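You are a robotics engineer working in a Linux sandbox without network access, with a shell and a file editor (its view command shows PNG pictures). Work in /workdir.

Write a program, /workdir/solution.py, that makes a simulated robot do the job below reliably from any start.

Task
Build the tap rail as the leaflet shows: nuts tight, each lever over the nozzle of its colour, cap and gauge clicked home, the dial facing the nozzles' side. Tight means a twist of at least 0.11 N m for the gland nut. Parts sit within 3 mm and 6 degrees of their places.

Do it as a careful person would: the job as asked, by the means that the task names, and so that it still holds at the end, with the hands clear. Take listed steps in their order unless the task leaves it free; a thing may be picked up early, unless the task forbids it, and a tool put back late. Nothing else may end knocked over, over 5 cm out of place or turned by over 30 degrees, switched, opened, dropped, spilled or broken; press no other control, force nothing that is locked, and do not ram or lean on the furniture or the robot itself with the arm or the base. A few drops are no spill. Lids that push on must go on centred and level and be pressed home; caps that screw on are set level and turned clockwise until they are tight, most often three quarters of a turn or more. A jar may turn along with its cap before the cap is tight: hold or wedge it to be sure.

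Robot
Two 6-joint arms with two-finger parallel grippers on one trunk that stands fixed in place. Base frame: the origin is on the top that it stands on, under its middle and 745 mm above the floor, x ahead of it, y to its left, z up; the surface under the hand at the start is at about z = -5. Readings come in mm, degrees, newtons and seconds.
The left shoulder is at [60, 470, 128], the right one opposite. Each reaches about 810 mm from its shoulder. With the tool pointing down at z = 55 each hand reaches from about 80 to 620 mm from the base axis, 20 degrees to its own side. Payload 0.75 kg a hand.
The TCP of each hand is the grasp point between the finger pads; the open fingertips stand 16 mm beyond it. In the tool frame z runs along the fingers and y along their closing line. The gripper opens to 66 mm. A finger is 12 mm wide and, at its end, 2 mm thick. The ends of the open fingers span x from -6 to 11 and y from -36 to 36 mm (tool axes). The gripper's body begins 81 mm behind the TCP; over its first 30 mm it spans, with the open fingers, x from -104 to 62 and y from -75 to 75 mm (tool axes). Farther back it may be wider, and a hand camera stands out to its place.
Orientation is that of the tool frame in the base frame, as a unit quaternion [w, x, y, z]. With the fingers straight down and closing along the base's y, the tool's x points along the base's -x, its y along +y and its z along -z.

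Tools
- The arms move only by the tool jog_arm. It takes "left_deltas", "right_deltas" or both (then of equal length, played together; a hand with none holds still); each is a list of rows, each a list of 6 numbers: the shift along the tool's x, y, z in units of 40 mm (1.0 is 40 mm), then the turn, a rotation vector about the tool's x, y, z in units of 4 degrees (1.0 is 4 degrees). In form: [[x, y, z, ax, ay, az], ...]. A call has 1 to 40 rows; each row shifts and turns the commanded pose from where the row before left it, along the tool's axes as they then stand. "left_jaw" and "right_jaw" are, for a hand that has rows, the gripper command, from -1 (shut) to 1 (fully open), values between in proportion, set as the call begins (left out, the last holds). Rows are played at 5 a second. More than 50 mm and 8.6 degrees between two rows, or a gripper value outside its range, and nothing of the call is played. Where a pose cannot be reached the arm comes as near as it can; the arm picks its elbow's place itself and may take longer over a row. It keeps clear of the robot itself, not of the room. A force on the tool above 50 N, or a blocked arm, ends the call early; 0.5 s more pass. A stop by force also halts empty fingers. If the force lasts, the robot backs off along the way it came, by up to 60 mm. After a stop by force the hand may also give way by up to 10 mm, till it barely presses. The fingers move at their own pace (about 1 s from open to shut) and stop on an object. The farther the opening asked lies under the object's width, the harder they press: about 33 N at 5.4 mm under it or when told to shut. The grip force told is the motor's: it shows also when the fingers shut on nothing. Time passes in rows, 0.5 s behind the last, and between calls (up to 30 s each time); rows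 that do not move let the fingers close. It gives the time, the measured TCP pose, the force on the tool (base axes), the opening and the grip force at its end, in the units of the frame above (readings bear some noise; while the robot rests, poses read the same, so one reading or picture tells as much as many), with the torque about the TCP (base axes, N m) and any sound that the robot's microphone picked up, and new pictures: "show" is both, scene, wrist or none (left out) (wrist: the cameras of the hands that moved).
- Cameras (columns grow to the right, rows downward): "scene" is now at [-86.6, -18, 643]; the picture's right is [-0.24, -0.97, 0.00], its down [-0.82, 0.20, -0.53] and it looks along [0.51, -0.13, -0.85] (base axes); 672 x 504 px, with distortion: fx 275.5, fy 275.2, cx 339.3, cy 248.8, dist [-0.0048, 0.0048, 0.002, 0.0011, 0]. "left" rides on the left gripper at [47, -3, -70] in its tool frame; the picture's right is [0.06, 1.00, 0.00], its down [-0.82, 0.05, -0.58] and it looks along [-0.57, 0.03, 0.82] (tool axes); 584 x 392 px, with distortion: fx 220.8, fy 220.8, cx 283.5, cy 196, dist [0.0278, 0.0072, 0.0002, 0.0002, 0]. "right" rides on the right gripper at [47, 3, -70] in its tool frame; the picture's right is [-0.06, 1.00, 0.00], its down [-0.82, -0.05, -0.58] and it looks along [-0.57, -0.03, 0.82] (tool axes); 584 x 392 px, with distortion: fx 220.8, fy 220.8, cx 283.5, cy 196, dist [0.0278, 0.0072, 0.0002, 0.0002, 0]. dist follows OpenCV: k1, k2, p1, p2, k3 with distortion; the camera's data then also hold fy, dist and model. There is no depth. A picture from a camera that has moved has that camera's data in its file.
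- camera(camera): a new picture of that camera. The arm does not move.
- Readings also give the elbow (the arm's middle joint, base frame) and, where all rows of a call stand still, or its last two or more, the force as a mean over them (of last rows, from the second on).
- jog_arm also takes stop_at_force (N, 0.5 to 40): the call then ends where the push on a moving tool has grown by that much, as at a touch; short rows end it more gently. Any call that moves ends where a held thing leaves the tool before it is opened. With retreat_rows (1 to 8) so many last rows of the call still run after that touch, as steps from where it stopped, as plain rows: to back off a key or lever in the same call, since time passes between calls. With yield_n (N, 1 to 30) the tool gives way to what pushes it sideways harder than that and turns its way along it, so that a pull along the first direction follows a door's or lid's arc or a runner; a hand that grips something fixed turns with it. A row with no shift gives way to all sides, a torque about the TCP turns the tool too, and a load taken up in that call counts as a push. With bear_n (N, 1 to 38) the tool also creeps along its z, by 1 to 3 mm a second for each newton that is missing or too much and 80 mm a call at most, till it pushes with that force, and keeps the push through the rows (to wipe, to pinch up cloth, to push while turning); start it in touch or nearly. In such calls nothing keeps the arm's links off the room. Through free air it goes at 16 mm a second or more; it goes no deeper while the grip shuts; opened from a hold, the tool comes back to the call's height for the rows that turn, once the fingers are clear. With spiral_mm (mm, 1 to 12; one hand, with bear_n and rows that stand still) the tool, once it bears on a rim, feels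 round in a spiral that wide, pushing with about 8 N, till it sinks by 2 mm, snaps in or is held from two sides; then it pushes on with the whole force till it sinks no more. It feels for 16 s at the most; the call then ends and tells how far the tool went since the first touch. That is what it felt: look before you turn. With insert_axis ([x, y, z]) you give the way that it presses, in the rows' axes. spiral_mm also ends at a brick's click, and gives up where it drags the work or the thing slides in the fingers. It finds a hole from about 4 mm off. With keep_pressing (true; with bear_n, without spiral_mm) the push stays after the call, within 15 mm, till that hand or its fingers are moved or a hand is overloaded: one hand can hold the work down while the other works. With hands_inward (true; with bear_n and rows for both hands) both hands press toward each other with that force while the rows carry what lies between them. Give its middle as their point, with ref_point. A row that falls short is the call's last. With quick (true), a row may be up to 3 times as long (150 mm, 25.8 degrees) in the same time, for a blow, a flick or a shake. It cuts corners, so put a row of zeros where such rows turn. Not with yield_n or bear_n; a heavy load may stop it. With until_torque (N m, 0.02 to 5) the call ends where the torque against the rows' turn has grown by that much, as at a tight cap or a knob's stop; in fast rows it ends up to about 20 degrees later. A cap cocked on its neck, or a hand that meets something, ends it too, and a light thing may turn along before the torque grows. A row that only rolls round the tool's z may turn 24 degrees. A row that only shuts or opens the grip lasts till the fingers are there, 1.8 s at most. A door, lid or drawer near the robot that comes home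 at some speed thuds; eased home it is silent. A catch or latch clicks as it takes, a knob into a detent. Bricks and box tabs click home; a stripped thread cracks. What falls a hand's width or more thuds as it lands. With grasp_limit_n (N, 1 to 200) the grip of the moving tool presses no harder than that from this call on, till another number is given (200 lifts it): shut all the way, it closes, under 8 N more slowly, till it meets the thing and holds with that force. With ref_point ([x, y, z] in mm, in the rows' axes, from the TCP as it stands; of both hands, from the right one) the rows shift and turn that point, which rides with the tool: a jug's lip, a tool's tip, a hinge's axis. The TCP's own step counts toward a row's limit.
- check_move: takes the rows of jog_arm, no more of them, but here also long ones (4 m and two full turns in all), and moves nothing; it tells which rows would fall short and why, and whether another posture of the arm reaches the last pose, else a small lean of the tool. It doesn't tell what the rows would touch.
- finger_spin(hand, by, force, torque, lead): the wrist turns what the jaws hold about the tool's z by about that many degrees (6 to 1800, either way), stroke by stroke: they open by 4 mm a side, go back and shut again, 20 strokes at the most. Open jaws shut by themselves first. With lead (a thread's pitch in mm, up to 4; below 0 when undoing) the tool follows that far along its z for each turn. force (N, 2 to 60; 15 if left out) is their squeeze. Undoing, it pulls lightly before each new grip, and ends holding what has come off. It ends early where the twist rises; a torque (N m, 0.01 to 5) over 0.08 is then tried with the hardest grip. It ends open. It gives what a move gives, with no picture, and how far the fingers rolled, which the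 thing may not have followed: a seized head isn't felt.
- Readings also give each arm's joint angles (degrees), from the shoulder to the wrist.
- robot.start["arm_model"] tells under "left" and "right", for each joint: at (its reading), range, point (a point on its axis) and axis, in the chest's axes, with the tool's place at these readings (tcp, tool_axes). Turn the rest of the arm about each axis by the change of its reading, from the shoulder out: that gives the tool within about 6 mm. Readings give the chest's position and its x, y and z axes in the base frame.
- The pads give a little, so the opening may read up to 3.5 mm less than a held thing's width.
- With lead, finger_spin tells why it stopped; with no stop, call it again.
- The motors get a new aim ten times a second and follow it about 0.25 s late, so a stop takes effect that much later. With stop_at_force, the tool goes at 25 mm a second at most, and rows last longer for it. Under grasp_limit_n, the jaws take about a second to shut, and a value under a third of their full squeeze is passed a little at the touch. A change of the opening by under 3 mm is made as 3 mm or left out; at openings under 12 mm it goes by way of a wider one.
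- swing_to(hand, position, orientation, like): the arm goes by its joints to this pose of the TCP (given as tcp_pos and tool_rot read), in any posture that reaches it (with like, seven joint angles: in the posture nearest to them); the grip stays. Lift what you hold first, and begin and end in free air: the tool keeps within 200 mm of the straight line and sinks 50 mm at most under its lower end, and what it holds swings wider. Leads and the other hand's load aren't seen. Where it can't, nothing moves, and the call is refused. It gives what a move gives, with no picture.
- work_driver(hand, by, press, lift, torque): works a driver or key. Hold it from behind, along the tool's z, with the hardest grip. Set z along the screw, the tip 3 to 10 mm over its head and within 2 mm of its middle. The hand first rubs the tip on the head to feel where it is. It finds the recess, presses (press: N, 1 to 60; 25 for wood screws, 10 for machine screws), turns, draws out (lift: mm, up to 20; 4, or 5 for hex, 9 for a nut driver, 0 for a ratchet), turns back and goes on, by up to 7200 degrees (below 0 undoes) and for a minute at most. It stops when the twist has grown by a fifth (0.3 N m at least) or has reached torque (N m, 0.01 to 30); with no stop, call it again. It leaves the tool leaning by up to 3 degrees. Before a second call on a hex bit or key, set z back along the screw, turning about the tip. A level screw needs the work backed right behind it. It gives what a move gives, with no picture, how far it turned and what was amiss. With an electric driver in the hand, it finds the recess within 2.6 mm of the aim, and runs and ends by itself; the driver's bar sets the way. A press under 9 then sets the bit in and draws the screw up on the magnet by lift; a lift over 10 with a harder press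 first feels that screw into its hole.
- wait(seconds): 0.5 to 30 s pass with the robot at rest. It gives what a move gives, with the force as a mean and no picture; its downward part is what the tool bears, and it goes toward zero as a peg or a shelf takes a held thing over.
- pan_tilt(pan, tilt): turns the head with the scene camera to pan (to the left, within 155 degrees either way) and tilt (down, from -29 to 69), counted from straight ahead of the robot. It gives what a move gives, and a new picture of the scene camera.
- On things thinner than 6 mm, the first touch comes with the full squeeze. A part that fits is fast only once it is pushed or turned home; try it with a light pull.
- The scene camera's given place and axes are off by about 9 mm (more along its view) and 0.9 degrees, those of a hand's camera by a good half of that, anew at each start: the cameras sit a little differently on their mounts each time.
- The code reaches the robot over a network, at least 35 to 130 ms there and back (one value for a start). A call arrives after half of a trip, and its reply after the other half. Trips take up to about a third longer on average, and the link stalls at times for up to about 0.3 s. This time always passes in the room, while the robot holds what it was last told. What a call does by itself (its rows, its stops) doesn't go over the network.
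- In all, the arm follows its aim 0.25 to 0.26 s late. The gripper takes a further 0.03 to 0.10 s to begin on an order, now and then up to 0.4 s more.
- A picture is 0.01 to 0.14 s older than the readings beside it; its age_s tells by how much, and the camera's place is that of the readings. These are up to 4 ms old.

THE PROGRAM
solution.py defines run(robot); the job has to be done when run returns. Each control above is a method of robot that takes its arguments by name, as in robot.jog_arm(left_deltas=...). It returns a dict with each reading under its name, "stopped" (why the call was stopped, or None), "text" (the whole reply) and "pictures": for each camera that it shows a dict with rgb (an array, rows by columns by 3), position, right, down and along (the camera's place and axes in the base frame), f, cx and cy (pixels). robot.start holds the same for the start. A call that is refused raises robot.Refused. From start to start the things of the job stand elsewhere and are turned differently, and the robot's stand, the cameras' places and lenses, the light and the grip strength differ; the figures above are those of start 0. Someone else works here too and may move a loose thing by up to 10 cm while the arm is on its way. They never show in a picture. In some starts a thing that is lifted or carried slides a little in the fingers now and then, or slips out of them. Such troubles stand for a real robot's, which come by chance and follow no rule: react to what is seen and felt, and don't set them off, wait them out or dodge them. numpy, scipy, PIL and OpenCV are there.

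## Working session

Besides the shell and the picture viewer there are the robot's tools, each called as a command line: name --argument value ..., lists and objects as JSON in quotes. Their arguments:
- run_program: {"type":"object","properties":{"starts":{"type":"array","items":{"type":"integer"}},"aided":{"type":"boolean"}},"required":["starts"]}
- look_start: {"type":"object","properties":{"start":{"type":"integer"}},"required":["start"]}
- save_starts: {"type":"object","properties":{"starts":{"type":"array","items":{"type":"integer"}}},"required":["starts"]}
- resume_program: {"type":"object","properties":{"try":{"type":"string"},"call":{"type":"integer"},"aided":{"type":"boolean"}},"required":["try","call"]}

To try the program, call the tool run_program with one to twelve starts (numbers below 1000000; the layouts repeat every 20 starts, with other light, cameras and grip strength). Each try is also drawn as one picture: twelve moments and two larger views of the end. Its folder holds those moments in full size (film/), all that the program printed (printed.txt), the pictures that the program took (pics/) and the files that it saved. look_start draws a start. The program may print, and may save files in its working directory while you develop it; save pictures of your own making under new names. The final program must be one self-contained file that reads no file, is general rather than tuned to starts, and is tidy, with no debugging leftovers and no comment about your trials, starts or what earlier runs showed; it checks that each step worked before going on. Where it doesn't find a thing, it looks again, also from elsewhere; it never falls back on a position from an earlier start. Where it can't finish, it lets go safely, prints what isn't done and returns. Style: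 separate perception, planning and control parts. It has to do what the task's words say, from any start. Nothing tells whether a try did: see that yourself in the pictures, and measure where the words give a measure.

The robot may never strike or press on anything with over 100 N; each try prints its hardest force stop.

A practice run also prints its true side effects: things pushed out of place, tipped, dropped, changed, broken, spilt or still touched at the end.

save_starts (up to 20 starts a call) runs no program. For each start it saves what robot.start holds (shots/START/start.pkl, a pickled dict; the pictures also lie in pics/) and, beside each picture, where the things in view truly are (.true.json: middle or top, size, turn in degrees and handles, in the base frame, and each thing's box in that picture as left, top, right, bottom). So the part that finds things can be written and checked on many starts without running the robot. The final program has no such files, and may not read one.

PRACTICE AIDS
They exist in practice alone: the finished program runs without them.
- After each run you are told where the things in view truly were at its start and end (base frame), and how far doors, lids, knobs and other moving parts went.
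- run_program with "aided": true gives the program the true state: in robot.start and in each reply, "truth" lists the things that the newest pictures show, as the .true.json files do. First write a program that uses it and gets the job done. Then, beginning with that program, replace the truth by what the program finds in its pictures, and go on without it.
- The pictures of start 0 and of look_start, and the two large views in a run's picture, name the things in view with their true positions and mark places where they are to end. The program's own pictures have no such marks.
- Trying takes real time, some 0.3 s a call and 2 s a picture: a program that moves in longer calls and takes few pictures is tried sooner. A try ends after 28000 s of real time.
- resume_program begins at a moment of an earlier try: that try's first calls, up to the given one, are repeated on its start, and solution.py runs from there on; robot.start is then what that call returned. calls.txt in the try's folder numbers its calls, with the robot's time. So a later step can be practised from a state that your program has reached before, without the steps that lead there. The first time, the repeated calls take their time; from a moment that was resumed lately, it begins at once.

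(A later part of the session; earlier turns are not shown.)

```bash
cd /workdir/dev; grep -n "blanking cap" ../runs/032_start72/log.txt | cut -c1-160 | head -40; grep -c "" ../runs/032_start72/log.txt; grep -i "click\|sound" ../runs/032_start72/calls.txt | cut -c1-200 | head
```

```text
15:51 found blanking cap q 0.73 136 [157.0 191.0 -8.8] yaw2 tilt0 T[-1.0 -2.0 7.4] yaw92 tilt0
344:492 ===== blanking cap, clicked home real 1037 cpu 101 sim 930.6
345:492 MOVE blanking cap [157.0 191.0 -0.9] left hold (0 0 9) tilts 20 20 open 38.20 to [204.3 -144.9 27.8] seat cost 4.28 cpu 101
346:495 locate blanking cap q 0.83 91 [2.6 -0.6 1.1 -0.1 -0.3 -0.0] yaw2 tilt0 T[-3.5 -1.4 6.3] yaw92 tilt0
347:496 locate blanking cap q 0.80 122 [-0.5 -0.3 0.3 -0.1 -0.1 -0.0] yaw2 tilt0 T[-3.1 -1.1 6.0] yaw92 tilt0
349:503 in hand blanking cap q 0.74 100 [-1.4 -0.1 1.8 -0.0 -0.6 -0.1] yaw2 tilt1 T[-4.5 0.9 4.7] yaw92 tilt0
350:504 in hand blanking cap q 0.63 76 [0.2 0.0 -0.0 0.0 0.2 -0.0] yaw-5 tilt1 T[-8.5 -0.5 8.6] yaw82 tilt1
352:505 in hand blanking cap q 0.62 74 [-0.2 -0.1 0.3 0.1 -0.1 -0.1] yaw-5 tilt1 T[-8.2 -0.9 8.8] yaw82 tilt1
363:515 inspect blanking cap q 0.67 71 [-0.8 2.4 -2.1 0.9 -0.3 44.9] yaw40 tilt1 T[-7.1 -3.7 6.1] yaw76 tilt0
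364:515 sits blanking cap [0.4 -0.1 -1.3 0.7 -0.7 -0.1]
366:519 locate blanking cap q 0.68 58 [-0.6 -0.0 0.8 -0.9 -0.3 0.1] yaw40 tilt0 T[-6.5 -4.2 5.3] yaw76 tilt0
368:520 locate blanking cap q 0.75 81 [0.0 0.0 -0.4 -0.2 0.7 0.2] yaw40 tilt0 T[-6.3 -3.6 5.7] yaw76 tilt0
379:536 inspect blanking cap q 0.71 54 [0.0 -0.1 0.3 1.1 -0.7 -0.2] yaw40 tilt1 T[-6.4 -3.4 4.4] yaw76 tilt0
380:536 sits blanking cap [-0.0 0.2 -0.6 0.5 -0.9 0.0]
382:537 locate blanking cap q 0.73 67 [0.1 -0.1 -0.6 -1.1 0.1 -0.2] yaw40 tilt0 T[-6.3 -3.2 4.9] yaw76 tilt0
384:538 locate blanking cap q 0.67 66 [0.3 0.1 0.0 0.8 0.7 -0.2] yaw40 tilt1 T[-6.5 -3.0 4.9] yaw76 tilt0
394:554 inspect blanking cap q 0.73 63 [-0.4 -0.2 0.3 -0.3 -0.8 -0.2] yaw39 tilt1 T[-5.2 -3.5 4.6] yaw76 tilt0
395:554 sits blanking cap [-0.1 0.1 -0.8 0.1 -0.6 -0.6]
396:556 locate blanking cap q 0.85 89 [0.4 0.1 -0.3 0.6 -0.6 0.5] yaw40 tilt1 T[-5.6 -2.8 4.9] yaw76 tilt0
398:557 locate blanking cap q 0.73 81 [-0.0 0.0 -0.2 -1.2 0.9 -0.0] yaw40 tilt0 T[-5.5 -3.0 5.1] yaw76 tilt0
411:576 inspect blanking cap q 0.82 72 [0.2 0.1 0.6 1.2 -0.5 0.1] yaw40 tilt1 T[-6.7 -4.0 4.5] yaw76 tilt0
412:576 sits blanking cap [0.4 -0.1 -0.8 0.5 -1.2 0.0]
414:577 locate blanking cap q 0.76 77 [-0.3 -0.3 -0.3 -0.7 -0.2 -0.1] yaw40 tilt1 T[-6.5 -3.8 4.8] yaw76 tilt0
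416:578 locate blanking cap q 0.70 78 [-0.0 -0.2 -0.3 -0.1 1.2 0.1] yaw40 tilt0 T[-6.6 -3.5 5.1] yaw76 tilt0
426:594 inspect blanking cap q 0.76 67 [0.2 0.4 0.6 0.5 -1.5 -0.1] yaw40 tilt1 T[-6.7 -3.3 4.5] yaw76 tilt0
427:594 sits blanking cap [0.2 -0.1 -0.7 -0.2 -1.4 -0.1]
428:596 locate blanking cap q 0.80 77 [0.0 -0.1 -0.4 0.1 0.1 0.1] yaw40 tilt1 T[-6.3 -3.1 4.8] yaw76 tilt0
430:597 locate blanking cap q 0.83 91 [0.0 -0.0 0.4 -0.3 0.2 -0.0] yaw40 tilt1 T[-6.3 -2.7 4.4] yaw76 tilt0
443:616 inspect blanking cap q 0.79 66 [0.1 0.1 -0.1 0.2 0.0 -0.2] yaw40 tilt1 T[-6.4 -4.3 4.5] yaw75 tilt0
444:616 sits blanking cap [0.3 -0.2 -0.7 -0.1 -1.2 -0.2]
445:617 locate blanking cap q 0.84 85 [-0.1 -0.1 -0.4 0.1 -0.1 0.3] yaw40 tilt1 T[-6.4 -3.7 4.9] yaw75 tilt0
447:618 locate blanking cap q 0.77 81 [0.0 -0.1 0.2 -0.5 0.2 -0.3] yaw40 tilt1 T[-6.2 -3.8 4.7] yaw75 tilt0
457:634 inspect blanking cap q 0.84 77 [0.1 0.2 0.1 0.7 -0.0 -0.3] yaw39 tilt1 T[-6.6 -3.0 4.5] yaw76 tilt0
458:634 sits blanking cap [0.3 -0.1 -0.7 0.2 -1.3 -0.4]
459:636 locate blanking cap q 0.87 91 [-0.0 0.1 -0.5 0.2 0.1 -0.0] yaw39 tilt1 T[-6.7 -3.3 5.0] yaw76 tilt0
461:637 locate blanking cap q 0.74 88 [0.0 -0.2 -0.4 -1.3 0.6 -0.0] yaw39 tilt0 T[-6.5 -2.8 5.4] yaw76 tilt0
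471:654 inspect blanking cap q 0.80 72 [0.1 0.2 0.9 1.2 -0.5 0.2] yaw39 tilt1 T[-6.6 -3.3 4.6] yaw75 tilt0
472:654 sits blanking cap [0.3 -0.1 -0.8 0.4 -1.2 -0.3]
474:655 locate blanking cap q 0.82 85 [-0.3 -0.1 -0.3 0.2 -0.5 0.2] yaw40 tilt2 T[-6.1 -3.0 4.9] yaw75 tilt0
476:656 locate blanking cap q 0.72 81 [0.0 -0.5 0.0 -1.6 1.1 -0.1] yaw40 tilt0 T[-6.3 -2.9 4.9] yaw75 tilt0
1733
```

```bash
cd /workdir; cat src/70_arm.py
```

```text
# ----------------------------------------------------------------------------
# Control: the arms, with their soft and sticky joints.
# ----------------------------------------------------------------------------

class Setback(Exception):
    """A step didn't go as planned; looking again and another attempt may mend it."""


class Strayed(Setback):
    """The rail or a board isn't where it was."""


class NoWay(Setback):
    """The arm can't get to a pose from where it is."""


class Hopeless(Setback):
    """Trying again at once won't help."""


class Link:
    """The robot, the last readings that it gave, and the number of clicks that it has heard."""

    def __init__(self, robot):
        self.robot, self.reading, self.clicks = robot, robot.start, 0

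    def call(self, control, **arguments):
        try:
            reply = getattr(self.robot, control)(**arguments)
        except self.robot.Refused as refusal:
            raise Setback(f"{control} was refused: {refusal}") from refusal
        if "left_tcp_pos" in reply:
            self.reading = reply
        self.clicks += any(sound in str(reply.get("heard")) for sound in ("snap", "click"))
        return reply


class Arm:
    """Moves one arm to true joint angles by aiming past them as far as weight and friction need."""

    STIFFNESS = np.array([0.75, 4.4, 3.9, 0.18, 0.65, 0.18])
    BRISK, STEADY = 40.0, 16.0

    def __init__(self, link, side):
        self.link, self.side, self.linkage = link, side, Linkage(side)
        camera = stated_camera_pose(link.robot.start["pictures"][side])
        self.calibration = Calibration(self.linkage, inverse(self.stated_tool) @ camera)
        self.aim, self.rows_played, self.load, self.last_view = self.read, math.inf, None, None
        self._forget_command()

    def _forget_command(self):
        self.goal = self.urged = self.joints
        self.way, self.trim, self.push = np.zeros((3, 6))

    def _reading(self, name):
        return self.link.reading[f"{self.side}_{name}"]

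    @property
    def stated_tool(self):
        return pose(self._reading("tcp_pos"), Rotation.from_quat(np.roll(self._reading("tool_rot"), -1)).as_matrix())

    @property
    def read(self):
        return self.linkage.joints(self.stated_tool, np.inf)

    @property
    def joints(self):
        return self.calibration.true(self.read)

    @property
    def tool(self):
        return self.linkage.tool(self.joints)

    @property
    def opening(self):
        return float(self._reading("gripper_width"))

    @property
    def force(self):
        return np.array(self._reading("ft_force"), float)

    @property
    def twist(self):
        """The torque against a clockwise turn, seen from above."""
        return float(self._reading("wrist_torque")[2])

    def view(self, reply=None):
        """The view of the hand's camera in the last reply, or a new one."""
        reply = reply or self.link.call("camera", camera=self.side)
        self.last_view = View(reply["pictures"][self.side], self.calibration.camera(self.read), self.read)
        mask_fingers(self.last_view, self.tool, self.opening)
        return self.last_view

    def take_over(self):
        """Commands the pose that the arm has, so that the command, from which all rows count, is known."""
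        self._forget_command()
        aim, flip = self._aim_for(self.goal, self.push), self.linkage.sign
        tool, like = self.linkage.tool(aim), np.insert(aim * [flip, 1, 1, flip, 1, flip], 2, 0)
        quaternion = np.roll(Rotation.from_matrix(tool[:3, :3]).as_quat(), 1)
        self.link.call("swing_to", hand=self.side, position=tool[:3, 3].tolist(),
                       orientation=quaternion.tolist(), like=like.tolist())
        self.aim, self.rows_played = aim, 0

    def _aim_for(self, joints, push):
        sag = self.linkage.sag(joints)
        droop = np.array([0, -1.75 * sag[1], -0.52, 0, 0, 0])
        friction = np.array([0.11, 0.22 + abs(sag[1]), 0.42, 0.13, 0.2, 0.17])
        torque = self.linkage.jacobian(joints).T @ np.r_[np.degrees(push[:3]) / 1000, push[3:]]
        urged = joints + self.trim + torque / self.STIFFNESS
        self.goal, self.urged, self.way = joints, urged, np.clip(self.way + (urged - self.urged) / 0.15, -1, 1)
        return self.calibration.read(urged) + droop + friction * self.way

    def _rows_to(self, aim):
        step = inverse(self.linkage.tool(self.aim)) @ self.linkage.tool(aim)
        row = np.r_[step[:3, 3] / 40, rotation_vector(step) / 4].round(7)
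        if np.linalg.norm(row[:3]) > 1.2 or np.linalg.norm(row[3:]) > (2.1 if row[:5].any() else 5.9):
            return self._rows_to((self.aim + aim) / 2) + self._rows_to(aim)
        self.aim = aim
        return [row.tolist()]

    def _play(self, rows, opening=None, **options):
        if opening is not None:
            options[f"{self.side}_jaw"] = float(np.clip(2 * opening / FULL_OPENING - 1, -1, 1))
        self.rows_played += len(rows)
        for first in range(0, len(rows), 40):
            before = self.read
            reply = self.link.call("jog_arm", **{f"{self.side}_deltas": rows[first:first + 40]}, **options)
            if reply["stopped"] or "out of reach" in reply["text"]:
                # A stop leaves the command where the arm then was, before it sagged.
                self.aim, self.rows_played = self.read, math.inf
                self._forget_command()
                if not reply["stopped"]:
                    raise NoWay(f"a pose is out of the {self.side} arm's reach")
                if "torque grew" not in reply["stopped"]:
                    raise Setback(reply["stopped"])
                self.aim[:5] = before[:5]
                break
        return reply

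    def follow(self, path, pace=BRISK, push=np.zeros(6), rest=0, **options):
        """Goes through these joint angles at up to pace mm a row, while its push (N, N m) changes to push."""
        path = np.vstack([self.goal, path])
        tools = [self.linkage.tool(joints) for joints in path]
        shifts, turns = np.linalg.norm([difference(b, a).reshape(2, 3) for a, b in zip(tools, tools[1:])], axis=2).T
        lengths = np.maximum(shifts, 5 * np.maximum(turns, np.abs(np.diff(path[:, 5]))))
        marks = np.r_[0, np.cumsum(lengths + 1e-6)]
        effort = max(marks[-1], np.linalg.norm((push - self.push) * [1, 1, 1, 50, 50, 50]))
        for count in itertools.count(1):
            speeds = np.minimum(np.minimum(np.arange(count), np.arange(count)[::-1]) + 1, 3) * pace / 3
            if speeds.sum() >= effort:
                break
        rows = []
        for share in np.cumsum(speeds) / speeds.sum():
            joints = np.array([np.interp(share * marks[-1], marks, column) for column in path.T])
            rows += self._rows_to(self._aim_for(joints, self.push + share * (push - self.push)))
        self.push = push
        return self._play(rows + [[0.0] * 6] * rest, **options)

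    def slide(self, tool, pace=STEADY, **options):
        """Takes the tool to this pose in a straight line."""
        return self.follow(straight_path(self.linkage, self.goal, tool), pace, **options)

    def roll(self, angle, pace, **options):
        """Turns the last joint alone to this angle."""
        return self.follow([np.r_[self.goal[:5], angle]], pace, **options)

    def error(self, point):
        """The shift and turn by which a point of the tool falls short of its goal."""
        return difference(self.linkage.tool(self.goal) @ pose(point), self.tool @ pose(point))

    def correct(self, point, height=False):
        """Lets the next move make up for a point's error: sideways by the wrist, which sticks least."""
        slope = carry(self.tool[:3, :3] @ point) @ self.linkage.jacobian(self.goal)
        rows, joints = ([0, 1, 2, 5], [1, 3, 4, 5]) if height else ([0, 1, 5], [3, 4, 5])
        step = np.linalg.pinv(slope[np.ix_(rows, joints)], 0.02) @ self.error(point)[rows].clip(-4, 4)
        self.trim[joints] = np.clip(self.trim[joints] + 0.7 * step, -2.5, 2.5)

    def steer(self, point, tolerance):
        """Works a point of the tool up to its goal."""
        for _ in range(3):
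            error = self.error(point)
            if np.linalg.norm(error[:2]) < tolerance and error[2] > -1.6:
                break
            self.correct(point, height=error[2] < -1.6)
            self.follow([self.goal])

    def relax(self):
        """Aims at the posture that the arm has, so that it presses on nothing."""
        self._forget_command()
        return self.follow([self.goal])

    def grip(self, opening, **options):
        rows = 2 + math.ceil(abs(self.opening - opening) / 16)
        return self._play([[0.0] * 6] * rows, opening, **options)
```

```bash
cd /workdir/dev; ./S 032 72 503 537 | cut -c1-190; cat ../runs/032_start72/calls.txt | sed -n 500,520p | cut -c1-200; ls ../runs/032_start72 | head -30; cat dbg.py
```

```text
500 947.0 s jog_arm
501 947.8 s jog_arm
502 949.8 s jog_arm
503 951.8 s jog_arm
504 955.2 s jog_arm
505 956.9 s jog_arm
506 958.2 s jog_arm
507 959.3 s jog_arm
508 960.3 s jog_arm
509 961.3 s jog_arm
510 962.3 s jog_arm
511 963.3 s jog_arm
512 964.4 s jog_arm
513 965.2 s jog_arm
514 966.6 s jog_arm
515 968.8 s jog_arm
516 969.8 s swing_to
517 974.0 s jog_arm
518 974.9 s swing_to
519 978.3 s jog_arm
520 980.2 s jog_arm
calls.txt
ck106.pkl
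ck129.pkl
ck1292.pkl
ck213.pkl
ck301.pkl
ck384.pkl
ck413.pkl
ck453.pkl
ck492.pkl
ck57.pkl
ck83.pkl
ck889.pkl
film
film.png
jlog.npy
log.txt
notes0057.pkl
notes0083.pkl
notes0106.pkl
notes0129.pkl
notes0213.pkl
notes0301.pkl
notes0384.pkl
notes0413.pkl
notes0453.pkl
notes0492.pkl
notes0889.pkl
notes1292.pkl
notes1838.pkl


import pickle, time, os, traceback
np.set_printoptions(suppress=True,linewidth=200,precision=1)
class LogBot:
    def __init__(s,robot):
        s._r=robot; s.start=robot.start; s.Refused=robot.Refused; s.n=0; s.last=robot.start; s.truth=robot.start.get('truth',[]); s.pics={}; s.notes=[]; s.t0=time.time()
    def __getattr__(s,name):
        if name.startswith('__'): raise AttributeError(name)
        f=getattr(s._r,name)
        def g(**k):
            s.n+=1; r=f(**k); s.last=r
            if r.get('pictures'): s.truth=r.get('truth',[]); watch(s.truth)
            if r.get('t',0)>LIMIT and s.t0<time.time(): dbg('TIMEOUT'); s.t0+=1e5; raise SystemExit
            x=[l for l in r['text'].split('\n') if l.strip() and not l.startswith(('t:','left_','right_','chest','head','truth','left joints','right joints'))]
            if x and name!='camera': dbg('  !',name,' | '.join(x)[:300])
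            return r
        return g
def dump(o,path):
    named={id(v):k for k,v in globals().items() if (isinstance(v,type) and v.__module__ in(Shape.__module__,Fit.__module__)) or type(v).__name__ in('Shape','Kind')}
    named.update({id(v):f'LEVERS[{i}]' for i,v in enumerate(LEVERS)}); named[id(BOT)]='BOT'
    class P(pickle.Pickler):
        def persistent_id(s,x): return named.get(id(x))
    with open(path,'wb') as f: P(f,4).dump(o)
def load(path):
    class U(pickle.Unpickler):
        def persistent_load(s,k): return eval(k)
    return U(open(path,'rb')).load()
def fmt(x):
    if isinstance(x,(float,np.floating)): return f'{x:.2f}'
    if isinstance(x,np.ndarray) and x.ndim==1: return '['+' '.join(f'{v:.1f}' for v in x)+']'
    if isinstance(x,(list,tuple)): return '('+' '.join(map(fmt,x))+')'
    return str(x)
BOT=None
def dbg(*a):
    if BOT:
        with open('log.txt','a') as f: f.write(str(BOT.n)+' '+' '.join(map(fmt,a))+'\n')
import builtins
def print(*a,**k):
    dbg(*a)
    if not BOT or str(a[0]).startswith(('Not done','The tap')): builtins.print(*a,**k)
def keep(view):
    k=id(view.rgb)
    if k not in BOT.pics: BOT.pics[k]=(view.rgb,dict(rgb=cv2.imencode('.webp',view.rgb,[cv2.IMWRITE_WEBP_QUALITY,101])[1],f=view.focal[0],fy=view.focal[1],cx=view.centre[0],cy=view.centre[1],dist=view.distortion,covered=np.packbits(view.covered),cl=view.closing_line,hg=view.half_gap))
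    return k,view.pose
def truth_near(p,name):
    ts=[t for t in BOT.truth if name.split()[0] in t['name']]
    if not ts: return ''
    t=min(ts,key=lambda t:distance(t['centre'],p)); return f"T{fmt(np.array(t['centre'])-p)} yaw{t['yaw']:.0f} tilt{t['tilt']}"
def dbg_part(label,part,view,found):
    old=part.grasp if label=='in hand' else part.pose
    BOT.notes.append((BOT.n,label,part.shape,keep(view),found.pose,old,copy.copy(part)))
    w=found.pose if label!='in hand' else [a for a in JOB.crew.arms.values() if a.load is part][0].tool@found.pose
    dbg(label,part.kind.name,'q',found.quality,round(found.merit),difference(found.pose,old) if label!='found' else found.pose[:3,3],f'yaw{heading(w[:3,0]):.0f} tilt{angle_between(w[:3,2],Z):.0f}',truth_near(apply(w,part.kind.middle),part.kind.name))
def dbg_fit(label,shape,view,found,old):
    BOT.notes.append((BOT.n,label,shape,keep(view),found.pose,old,None)); d=difference(found.pose,old)
    if found.support<.7 or np.abs(d).max()>2: dbg(label,'s',found.support,round(found.length),d)
def dbg_arm(label,arm):
    dbg(label,'err',difference(arm.tool,arm.linkage.tool(arm.goal)),'F',arm.force,'T',arm.twist,'w',arm.opening,'roll',round(arm.joints[5]))
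def dbg_step(arm,target,wanted):
    dbg('   low',f'{wanted:.0f}',difference(arm.tool@arm.load.grasp,target)[:3],f'Fz {arm.force[2]:.0f}')
def dbg_move(part,m):
    t=lambda T:round(angle_between((T@m.tool)[:3,2],-Z))
    dbg('MOVE',part.kind.name,part.middle,m.side,'hold',m.hold.point,'tilts',t(part.pose),t(m.target),'open',m.opening,'to',m.target[:3,3],'seat' if m.seat else 'table','cost',m.cost,f'cpu {time.process_time():.0f}')
def dbg_setback():
    dbg('SETBACK',' < '.join(f'{f.name}' for f in traceback.extract_tb(__import__('sys').exc_info()[2])[::-1]))
def flush():
    if BOT.notes: dump((BOT.notes,{k:v[1] for k,v in BOT.pics.items()}),f'notes{BOT.n:04d}.pkl'); BOT.notes=[]; BOT.pics={}
def dbg_checkpoint(job,label,checking):
    if checking: return
    for a in job.crew.arms.values():
        if a.last_view is not None: a.last_view=copy.copy(a.last_view); a.last_view.edge_maps={}; a.last_view.image=a.last_view.rgb=None
    flush(); dump((BOT.n,job),f'ck{BOT.n}.pkl'); dbg('=====',label,f'real {time.time()-BOT.t0:.0f} cpu {time.process_time():.0f} sim {BOT.last.get("t")}')
    if STOP and STOP in label: raise SystemExit
def verdict():
    r=BOT.pan_tilt(pan=0,tilt=60); T=r.get('truth') or []
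    rail=[t for t in T if t['name']=='tap rail']
    if not rail: return
    R=pose(rail[0]['centre'][:2]+[rail[0]['foot_top_z'][0]],rotation(Z*rail[0]['yaw']))
    for t in T:
        if 'rail' not in t['name']: print('END',t['name'],fmt(apply(inverse(R),t['centre'])),'yaw',wrap(t['yaw']-rail[0]['yaw']),'tilt',t['tilt'])
RESUME=None; STOP=None; LIMIT=2800; SEEN={}; JLOG=[]
def watch(T):
    held=[a.load.kind.name.split()[0] for a in JOB.crew.arms.values() if a.load is not None]
    for t in T:
        k=t['name'].split()[0]
        if k in('taper','gland') or 'leaflet' in t['name']: continue
        key=t['name']+(str(t['centre'][1]>0) if 'board' in t['name'] else ''); s=SEEN.get(key)
        if k in held: SEEN.pop(key,None); continue
        if s is None: SEEN[key]=dict(t); continue
        if distance(s['centre'],t['centre'])>1.8 or abs(wrap(s['yaw']-t['yaw']))>1.5 or abs(s['tilt']-t['tilt'])>2:
            dbg('CHANGED',t['name'],np.array(s['centre']),s['yaw'],s['tilt'],'->',np.array(t['centre']),t['yaw'],t['tilt']); s.update(t)
_play=Arm._play
def _play2(s,rows,*a,**k):
    r=_play(s,rows,*a,**k); JLOG.append(np.r_[BOT.n,s.linkage.sign,len(rows),s.aim,s.read,s.way,s.joints-s.goal,s.trim,s.force,s.push[2]]); return r
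Arm._play=_play2
real_run=run
class Job(Job):
    def __init__(s,robot):
        global JOB; JOB=s; super().__init__(robot)
def run(robot):
    global BOT,JOB
    BOT=LogBot(robot)
    try:
        if RESUME:
            BOT.n,JOB=load(RESUME); JOB.crew.link.reading=robot.start; JOB.build(); JOB.finish()
        else: real_run(BOT)
    except SystemExit: pass
    finally:
        flush(); np.save('jlog.npy',np.array(JLOG)); verdict(); dbg('total',f'real {time.time()-BOT.t0:.0f} cpu {time.process_time():.0f}')
SPY=None
def _play3(s,rows,*a,**k):
    r=_play2(s,rows,*a,**k)
    if SPY and any(f.name in SPY[0] for f in traceback.extract_stack()):
        T=BOT._r.camera(camera=s.side).get('truth',[])
        dbg('SPY',traceback.extract_stack()[-2].name,len(rows),'tips',apply(s.tool,FINGERTIP*Z),'ax',np.degrees(s.tool[:2,2]),'roll',round(s.joints[5]),'F',s.force,[(np.array(t['centre']),round(t['yaw']),t['tilt']) for t in T if t['name']==SPY[1]])
    return r
Arm._play=_play3awk: fatal: cannot open file `/workdir/runs/026_start72/log.txt' for reading: No such file or directory
```

```bash
cd /workdir/dev; cat S; ./S 32 72 503 537 | cut -c1-190; grep -n "heard" ../runs/032_start72/log.txt | cut -c1-200 | head; grep END ../runs/032_start72/log.txt
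```

```text
#!/bin/sh
# S run start from to [drop pattern]
awk -v a=$3 -v b=$4 '$1>=a && $1<=b' /workdir/runs/$(printf %03d $1)_start$2/log.txt | grep -v "${5:-END\| low }" | cut -c1-190
503 in hand blanking cap q 0.74 100 [-1.4 -0.1 1.8 -0.0 -0.6 -0.1] yaw2 tilt1 T[-4.5 0.9 4.7] yaw92 tilt0
504 in hand blanking cap q 0.63 76 [0.2 0.0 -0.0 0.0 0.2 -0.0] yaw-5 tilt1 T[-8.5 -0.5 8.6] yaw82 tilt1
504 base s 0.70 1275 [0.3 1.1 -0.1 0.6 -0.0 0.2]
505 in hand blanking cap q 0.62 74 [-0.2 -0.1 0.3 0.1 -0.1 -0.1] yaw-5 tilt1 T[-8.2 -0.9 8.8] yaw82 tilt1
505 base s 0.66 1086 [-0.2 0.0 0.2 0.5 -0.0 0.0]
512 hop 0 1.13
515 base s 0.68 1601 [-0.7 0.4 0.4 0.8 0.1 -0.2]
515 inspect blanking cap q 0.67 71 [-0.8 2.4 -2.1 0.9 -0.3 44.9] yaw40 tilt1 T[-7.1 -3.7 6.1] yaw76 tilt0
515 sits blanking cap [0.4 -0.1 -1.3 0.7 -0.7 -0.1]
519 base s 0.66 595 [0.2 0.2 0.1 -0.2 0.3 -0.1]
519 locate blanking cap q 0.68 58 [-0.6 -0.0 0.8 -0.9 -0.3 0.1] yaw40 tilt0 T[-6.5 -4.2 5.3] yaw76 tilt0
520 base s 0.60 388 [-0.4 -0.7 -0.4 -0.3 0.1 -0.0]
520 locate blanking cap q 0.75 81 [0.0 0.0 -0.4 -0.2 0.7 0.2] yaw40 tilt0 T[-6.3 -3.6 5.7] yaw76 tilt0
523 reached err [0.3 0.5 -0.2 -0.2 -0.1 0.3] F [0.1 0.0 2.2] T 0.01 w 0.00 roll -19
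524   ! jog_arm heard: snap
525 press 4 err [0.3 -0.0 0.8 -0.1 -0.2 0.1] F [0.5 0.7 15.5] T 0.03 w 0.00 roll -19
526 press 8 err [0.3 -0.0 0.9 -0.1 -0.2 0.1] F [0.3 -0.1 16.9] T 0.01 w 0.00 roll -19
527 press 12 err [0.3 -0.1 0.9 -0.0 0.1 -0.2] F [-0.4 -1.9 21.2] T 0.06 w 0.00 roll -19
528 press 16 err [0.4 -0.1 0.9 0.1 0.1 -0.2] F [0.5 -0.4 27.3] T 0.00 w 0.00 roll -19
529 press 20 err [0.4 -0.1 0.9 0.1 0.1 -0.2] F [0.2 2.3 34.0] T -0.02 w 0.00 roll -19
530 press 24 err [0.4 -0.2 0.9 0.1 0.1 0.1] F [-0.6 -1.7 35.7] T -0.01 w 0.00 roll -19
531 press 28 err [0.5 -0.2 0.9 0.1 0.1 0.1] F [2.2 0.9 43.0] T -0.02 w 0.00 roll -19
536 base s 0.63 651 [0.3 -0.0 -0.1 -0.2 0.3 -0.1]
536 inspect blanking cap q 0.71 54 [0.0 -0.1 0.3 1.1 -0.7 -0.2] yaw40 tilt1 T[-6.4 -3.4 4.4] yaw76 tilt0
536 sits blanking cap [-0.0 0.2 -0.6 0.5 -0.9 0.0]
537 base s 0.65 479 [-0.2 -0.4 -0.1 -0.2 0.4 0.0]
537 locate blanking cap q 0.73 67 [0.1 -0.1 -0.6 -1.1 0.1 -0.2] yaw40 tilt0 T[-6.3 -3.2 4.9] yaw76 tilt0
370:524   ! jog_arm heard: snap
1112:1433   ! jog_arm heard: snap
1839 END taper plug [-66.1 -0.5 57.0] yaw 0.00 tilt 0
1839 END red tap lever [-66.3 -18.3 79.0] yaw 0.00 tilt 5
1839 END taper plug [-0.0 -0.0 57.0] yaw -180.00 tilt 0
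1839 END yellow tap lever [-0.3 -17.8 79.0] yaw 0.00 tilt 5
1839 END taper plug [66.1 0.5 57.0] yaw -179.00 tilt 0
1839 END blue tap lever [66.6 -17.9 79.0] yaw 1.00 tilt 5
1839 END gland nut [-66.1 -0.5 54.0] yaw -102.00 tilt 0
1839 END gland nut [66.1 0.5 54.0] yaw -101.00 tilt 0
1839 END gland nut [-0.0 -0.0 54.0] yaw -32.00 tilt 0
1839 END blanking cap [-120.1 -0.5 44.0] yaw 35.00 tilt 0
1839 END pressure gauge [120.1 0.5 68.0] yaw 2.00 tilt 0
```

```bash
cd /workdir; cat src/80_crew.py; cat src/50_bench.py
```

```text
class Crew:
    """Both arms at one bench: one works while the other keeps out of its way."""

    def __init__(self, robot):
        self.link = Link(robot)
        self.arms = {side: Arm(self.link, side) for side in ("left", "right")}
        self.bench, self.busy = None, None

    @staticmethod
    def parking(sign):
        return pose((255, -405 * sign, 280), DOWN)

    def nearest_arms(self, point):
        return sorted(self.arms.values(), key=lambda arm: distance(arm.linkage.shoulder, point))

    def handiest_arms(self, point):
        """Both arms, the one at work first if the point is well within its reach."""
        return sorted(self.nearest_arms(point),
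                      key=lambda arm: arm is not self.busy or distance(arm.linkage.shoulder, point) > 560)

    def obstacles(self, arm, without=None):
        """What the arm must keep clear of: the robot, the other arm's parked hand and the things on the bench."""
        obstacles = keep_out_shape()
        obstacles.box((-130, -85, -260), (70, 85, 20), self.parking(-arm.linkage.sign))
        if self.bench is not None:
            obstacles.add(self.bench.obstacles(without))
            for part in self.bench.lost:
                obstacles.add(part.shape, part.pose)
        return obstacles

    def space(self, arm, opening):
        load = np.zeros((0, 3)) if arm.load is None else apply(arm.load.grasp, arm.load.shape.points[::3])
        return Space(arm.linkage, self.obstacles(arm, arm.load), opening, load)

    def planner(self, part):
        return Planner(part.kind, self.bench, {side: self.obstacles(arm, part) for side, arm in self.arms.items()})

    def travel(self, arm, tool, opening=None, **options):
        """Takes the tool to this pose by a free way, after the other arm has made room."""
        if self.busy not in (None, arm):
            self.park(self.busy)
        if arm is not self.busy or arm.rows_played > 80:
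            with contextlib.suppress(Setback):
                arm.take_over()
        self.busy, arm.trim = arm, np.zeros(6)
        path = self.space(arm, max(arm.opening, opening or 0)).route(arm.goal, arm.linkage.joints(tool))
        if path is None:
            raise NoWay(f"no free way for the {arm.side} arm")
        return arm.follow(path, opening=opening, **options)

    def park(self, arm):
        self.travel(arm, self.parking(arm.linkage.sign))
        self.busy = None

    def look_from(self, arm, tool, opening=None):
        return arm.view(self.travel(arm, tool, opening, rest=1, show="wrist"))


class Lookout:
    """Moves the cameras about to calibrate the arms and to find the things on the bench."""

    def __init__(self, crew):
        self.crew, self.survey = crew, Survey(arm.calibration for arm in crew.arms.values())

    @property
    def bench(self):
        return self.crew.bench

    def choose_view(self, arm, target, wishes, least_slant=0.0):
        """The first of the wished (wrist roll, distance, outward lean, sideways lean) that the arm can take."""
        space, outward = self.crew.space(arm, FULL_OPENING), unit((target - arm.linkage.shoulder) * [1, 1, 0])
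        for roll, away, out, side in wishes:
            lean = side * outward + out * np.cross(outward, Z)
            tool = viewpoint(arm.calibration.mount, target, heading(outward) - roll, away, lean[:2])
            joints, slant = arm.linkage.joints(tool), angle_between((tool @ arm.calibration.mount)[:3, 3] - target, Z)
            if slant >= least_slant and arm.linkage.margin(joints) > 0 and space.gap(joints) > 22:
                return tool
        return None

    def views_from(self, arm, tools):
        """The views from those of the poses that the arm can get to."""
        views = []
        for tool in tools:
            if tool is not None:
                with contextlib.suppress(NoWay):
                    views.append(self.crew.look_from(arm, tool, None if arm.load else FULL_OPENING))
        return views

    def look_with_head(self):
        for pan, tilt in (0, 58), (10, 52), (-10, 52), (0, 64):
            reply = self.crew.link.call("pan_tilt", pan=pan, tilt=tilt)
            self.crew.bench = first_look(View(reply["pictures"]["scene"]))
            if self.bench is not None:
                return
        raise Setback("the rail and the parts boards are not in view")

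    def calibrate_mount(self, arm):
        for opening in (44, FULL_OPENING):
            view = View(arm.grip(opening, show="wrist")["pictures"][arm.side], arm.calibration.mount)
            found = find_fingers(view, arm.opening)
            if found.support > 0.7:
                self.survey.add(arm.calibration, None, None, view, found)

    def sight(self, arm, landmark, view, reach, headings=(-3, 0, 3)):
        """Fits a landmark in a view and lets the survey learn from it."""
        view = view.seen_from(arm.calibration.camera(view.joints))
        found = find_near(landmark.shape, view, landmark.pose, reach, headings)
        if found.support < 0.55 or found.length < 500:
            return False
        if landmark not in self.survey.landmarks:
            landmark.pose = landmark.guess = level(found.pose, self.bench.table)
        self.survey.add(arm.calibration, view.joints, landmark, view, found)
        return True

    def calibrate(self, arm):
        """Views of the rail from many postures, which show how the joints' readings are off."""
        rail, views = self.bench.rail, []
        self.calibrate_mount(arm)
        postures = [(90, 240, 0, 0), (150, 190, 10, 18), (40, 190, 25, 0), (0, 180, 8, -18),
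                    (-50, 170, 0, 0), (-100, 200, 25, 12), (-150, 170, 5, -8), (-80, 150, 0, 0)]
        for roll, away, out, side in postures:
            wishes = [(roll, away + farther, out + more, side) for more in range(0, 41, 5) for farther in (0, 30)]
            for view in self.views_from(arm, [self.choose_view(arm, apply(rail.pose, (0, 0, BAR_TOP)), wishes)]):
                headings = (-3, 0, 3) if rail in self.survey.landmarks else (-4, 0, 4, 176, 180, 184)
                if self.sight(arm, rail, view, 12 if len(views) >= 3 else 42, headings):
                    views.append(view)
        dbg("calibrated", arm.side, len(views), arm.calibration.values)
        if len(views) < 4:
            raise Setback(f"the {arm.side} hand's camera doesn't find the rail")
        known = Shape().add(RAIL, rail.pose)
        return [anchored(view.seen_from(arm.calibration.camera(view.joints)), known) for view in views]

    def scan(self, arm, middle, half_size):
        """Views that between them show each spot of a square of the table twice, as far as the arm can."""
        obstacles, spots = self.bench.obstacles(), middle + grid(half_size, half_size, 30)
        spots = spots[obstacles.clearance(spots + 60 * Z) > 0]
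        sights = []
        for target, roll in itertools.product(middle + grid(half_size, half_size, 70), (-90, 0, 90)):
            tool = self.choose_view(arm, target, [(roll, 270, out, 0) for out in (0, 12, -12, 24)])
            if tool is not None:
                view = arm.last_view.seen_from(tool @ arm.calibration.mount)
                clear = np.all([view.shows(view.project(spots + 25 * way)) for way in (X, -X, Y, -Y)], axis=0)
                sights.append((tool, view.sharpness(spots) * clear * ~obstacles.hides(spots, view.eye)))
        need, chosen = np.full(len(spots), 1.6), []
        while sights:
            tool, shown = sights.pop(np.argmax([np.minimum(need, shown).sum() for _, shown in sights]))
            if np.minimum(need, shown).mean() < 0.04:
                break
            need = (need - shown).clip(0)
            chosen.append(tool)
        return self.views_from(arm, sorted(chosen, key=lambda tool: arm.linkage.joints(tool)[5]))

    def survey_board(self, arm):
        """Finds the arm's parts board and the leaflet exactly, and the parts on and around the board."""
        board, leaflet = self.bench.boards[arm.side], self.bench.leaflet
        views = self.scan(arm, apply(board.pose, BOARD_TOP * Z), 200)
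        prior, guess = spread([15, 15, 0.1, 0.1, 0.1, 3]), level(board.pose, self.bench.table)
        starts = [likely_places(board.shape, views, [guess @ yaw], grid(24, 24, 4), 1, slack=4)[0] for yaw in yaws(90)]
        fits = [fit(board.shape, views, start, prior, WIDE[2:]) for start in starts]
        self.bench.move(board, max(fits, key=lambda found: found.support).pose)
        seen = sum(self.sight(arm, board, view, 6, [0]) for view in views)
        views = [view.seen_from(arm.calibration.camera(view.joints)) for view in views]
        found = fit(leaflet.shape, views, level(leaflet.pose, self.bench.table), prior, (20, 16) + WIDE)
        self.bench.move(leaflet, found.pose)
        dbg("board", arm.side, [found.support for found in fits], seen, "of", len(views), "leaflet", found.support)
        self.gather(views)

    def examine(self, spot, views, kinds=tuple(KIT), looks=1):
        """Takes some close looks at a spot, and notes the part that is there, if any."""
        known = self.bench.obstacles()
        for look in range(looks):
            for arm in self.crew.handiest_arms(spot):
                roll = np.clip(arm.goal[5], -100, 100) - look * math.copysign(100, arm.goal[5])
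                wishes = [(roll + other, away, out, 0) for away in (155, 185, 215) for out in (0, 15, -15, 30)
                          for other in (0, 40, -40, 80, -80, 180)]
                taken = self.views_from(arm, [self.choose_view(arm, spot + 25 * Z, wishes)])
                if taken:
                    views = views + [anchored(taken[0], known)]
                    break
        found = identify(kinds, views, spot, known)
        if found is None:
            return None
        part = Part(found.kind, found.pose)
        self.bench.note(part)
        dbg_part("found", part, views[-1], found)
        return part

    def gather(self, views):
        """Forgets the loose parts that the views show to be gone, and examines whatever else they show."""
        known = self.bench.obstacles()
        views = [anchored(view, known) for view in views]
        for part in [part for part in self.bench.parts if part.seat is None]:
            near = [view for view in best_views(views, part.middle, 3) if view.sharpness(part.middle[None]) > 0.9]
            if len(near) > 1:
                found = Scene(near, self.bench.obstacles(part), part.middle).refine(part.kind, [part.pose])
                if found.quality < 0.3:
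                    dbg("gone", part.kind.name, found.quality)
                    self.bench.forget(part)
        traces, failures = Traces(views, self.bench), 0
        while failures < 2:
            spot, amount = traces.strongest()
            if amount < (12 if self.bench.missing() else 45):
                break
            part = self.examine(spot, views)
            if part is None:
                failures += amount < 45
            else:
                traces.explain(part)

    def close_views(self, point):
        """Slanting views of a point from one side after the other, taken as they are asked for."""
        arm = self.crew.handiest_arms(point)[0]
        for roll, side in (np.clip(arm.goal[5], -90, 90), 0), (0, 22), (-90, -18), (90, 0):
            wishes = [(roll, away, out, side) for away in (135, 165, 200) for out in (15, -15, 30, 0, 40)]
            yield from self.views_from(arm, [self.choose_view(arm, point, wishes, least_slant=24)])

    def find_landmarks(self):
        """Finds the rail and the boards anew, in case they have been moved."""
        for landmark in [self.bench.rail, *self.bench.boards.values()]:
            middle, shape, fits = landmark.pose[:3, 3], self.bench.assembly(landmark), []
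            arm = self.crew.nearest_arms(middle)[0]
            for roll in 0, 90, -90:
                tool = self.choose_view(arm, middle, [(roll, 300, out, 0) for out in (0, 12, 24, 36)])
                for view in self.views_from(arm, [tool]):
                    fits += [find_near(shape, view, landmark.pose, 6, [0]),
                             find_near(shape, view, landmark.pose, 110, range(-30, 31, 5))]
                if any(found.support > 0.6 for found in fits):
                    break
            fits = [found for found in fits if found.support > 0.45 and found.length > 400]
            dbg("landmark", [(found.support, difference(found.pose, landmark.pose)) for found in fits])
            if fits:
                self.bench.move(landmark, max(fits, key=lambda found: found.support).pose)

    def _searches(self, kind):
        """Looks where a part was last seen, then where it may hide, then everywhere; pauses after each look."""
        last_seen = [part.middle for part in self.bench.lost if part.kind is kind][-1:]
        views = [view for spot in last_seen for view in self.comb(spot, 130)]
        yield
        if last_seen:
            self.find_landmarks()
        for spot in self.bench.hiding_places():
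            if all(distance(spot[:2], other[:2]) < 130 for other in last_seen):
                yield self.examine(spot, views, [kind], 2)
        middles = [thing.pose[:3, 3] for thing in [*self.bench.boards.values(), self.bench.rail]]
        for spot in last_seen + middles:
            yield self.comb(spot, 280)

    def comb(self, point, half_size):
        spot = np.r_[point[:2], self.bench.table + BOARD_TOP]
        views = self.scan(self.crew.nearest_arms(spot)[0], spot, half_size)
        self.gather(views)
        return views

    def search(self, kind):
        """Looks for one more part of a kind; tells whether it was found."""
        count = len(self.bench.spare(kind))
        found = any(len(self.bench.spare(kind)) > count for _ in self._searches(kind))
        self.bench.lost = [part for part in self.bench.lost if part.kind is not kind and part.kind in self.bench.missing()]
        return found


def find_large(shape, view, middle, half_size, headings):
    """The best fit of a large thing anywhere in a rectangle of the table."""
    places = [pose(middle, rotation(Z * yaw)) for yaw in headings]
    starts = likely_places(shape, [view], places, grid(*half_size, 8), 6, slack=5.5, apart=12)
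    if headings[-1] - headings[0] > 170:
        starts += [start @ turn(Z, 180) for start in starts]
    fits = [fit(shape, [view], start, spread([20, 20, 4, 1, 1, 6]), (4, 3, 2.5, 2, 1.5)) for start in starts]
    return max(fits, key=lambda found: found.support)


def find_near(shape, view, guess, reach, headings=(-3, 0, 3), clutter=None):
    """The best fit of a large thing that stands within about reach mm of guess."""
    places = [guess @ turn(Z, yaw) for yaw in headings]
    starts = [likely_places(shape, [view], [place], grid(reach, reach, 3), 1, slack=4)[0] for place in places]
    fits = [fit(shape, [view], start, spread([8, 8, 8, 2, 2, 2]), WIDE[2:], clutter) for start in starts]
    return max(fits, key=lambda found: found.support * min(found.length, 600))


def find_fingers(view, opening):
    """Where the fingers stand in a view whose camera is placed in the tool's frame."""
    shape, prior = finger_outline(opening), spread([7, 7, 7, 0.6, 0.6, 0.6])
    fits = [fit(shape, [view], shift(x, 0, 0), prior, (24, 18, 14) + WIDE) for x in (0, -8, 8)]
    return max(fits, key=lambda found: found.support)


class Bench:
    """What is known of the things on the table."""

    def __init__(self, rail, boards, leaflet):
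        self.rail, self.boards, self.leaflet = rail, boards, leaflet
        self.parts, self.lost, self.failed_grips = [], [], []

    @property
    def table(self):
        return self.rail.pose[2, 3]

    @property
    def frame(self):
        """The middle of the work place, between the boards, with y toward the left one."""
        left, right = (self.boards[side].pose[:3, 3] for side in ("left", "right"))
        return level(pose((left + right) / 2, rotation(Z * (heading(left - right) - 90))), self.table)

    def obstacles(self, without=None):
        result = robot_shape().add(room_shape(), self.frame)
        for thing in [self.rail, self.leaflet, *self.boards.values(), *self.parts]:
            if thing is not without:
                result.add(thing.shape, thing.pose)
        return result

    def grounded(self, kind, place):
        """A loose part's pose, let down or raised onto the table or a board if it is nearly there."""
        lowest = apply(place, kind.shape.points)[:, 2].min() - self.table
        rise = min(-lowest, BOARD_TOP - lowest, key=abs)
        return shift(0, 0, rise * (abs(rise) < 4)) @ place

    def seated_on(self, landmark):
        return [part for part in self.parts if part.seat is not None and part.seat.base is landmark]

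    def captive(self, part):
        """Whether a seated part is held in by another that is fast on top of it."""
        return any(other.fast and other.seat.x == part.seat.x and other.seat.home > part.seat.home
                   for other in self.seated_on(part.seat.base))

    def move(self, landmark, place):
        """Takes a landmark, with the parts that are seated on it, to be at another place."""
        step = level(place, self.table) @ inverse(landmark.pose)
        for thing in [landmark, *self.seated_on(landmark)]:
            thing.pose = step @ thing.pose

    def spare(self, kind):
        """The parts of a kind that are yet to be put on the rail."""
        return [part for part in self.parts if part.kind is kind and part not in self.seated_on(self.rail)]

    def assembly(self, landmark):
        """A landmark's shape with the parts that are seated on it."""
        shape = Shape().add(landmark.shape)
        for part in self.seated_on(landmark):
            shape.add(part.shape, inverse(landmark.pose) @ part.pose, edges=part.kind is NUT and part.fast)
        return shape

    def note(self, part):
        """Adds a newly found part. Where a loose one was taken to be, it replaces it or is left out."""
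        core = apply(part.pose, part.kind.core)
        for other in self.parts:
            if other.seat is None and np.mean(other.shape.clearance(apply(inverse(other.pose), core)) < 0) > 0.3:
                if part.kind is other.kind or part.kind in self.missing():
                    self.parts[self.parts.index(other)] = part
                return
        self.parts.append(part)

    def forget(self, part):
        """Takes a part to be no longer where it was last seen."""
        self.parts.remove(part)
        self.lost.append(part)

    @contextlib.contextmanager
    def trying(self, tool):
        """Notes a pose of the hand as one to shun if the work there meets a setback."""
        try:
            yield
        except Setback:
            self.failed_grips.append(tool)
            raise

    def missing(self):
        return KIT - collections.Counter(part.kind for part in self.parts)

    def hiding_places(self):
        """Spots where a part hardly stands out against what is behind it: in the holders and on the rail."""
        spots = [apply(self.boards[side].pose, (x, y, 0)) for side in HOLDERS for x, y, *_ in HOLDERS[side]]
        return spots + list(apply(self.rail.pose, [(x, y, 0) for x in range(-125, 126, 50) for y in (-22, 22)]))


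def first_look(view):
    """The rail, the boards and the leaflet as the head's camera shows them, or None if it doesn't."""
    half_turn, landmarks = range(0, 180, 5), []
    for shape, middle, half_size, headings in [(RAIL, (290, 0, 0), (180, 240), half_turn),
                                               (board_shape(HOLDERS["left"]), (300, 290, 0), (200, 200), half_turn),
                                               (board_shape(HOLDERS["right"]), (300, -290, 0), (200, 200), half_turn),
                                               (leaflet_shape(), (480, 0, 0), (160, 240), range(-130, -49, 3))]:
        found = find_large(shape, view, middle, half_size, headings)
        if found.support < 0.3:
            return None
        landmarks.append(Landmark(shape, level(found.pose)))
    rail, left, right, leaflet = landmarks
    return Bench(rail, {"left": left, "right": right}, leaflet)
```

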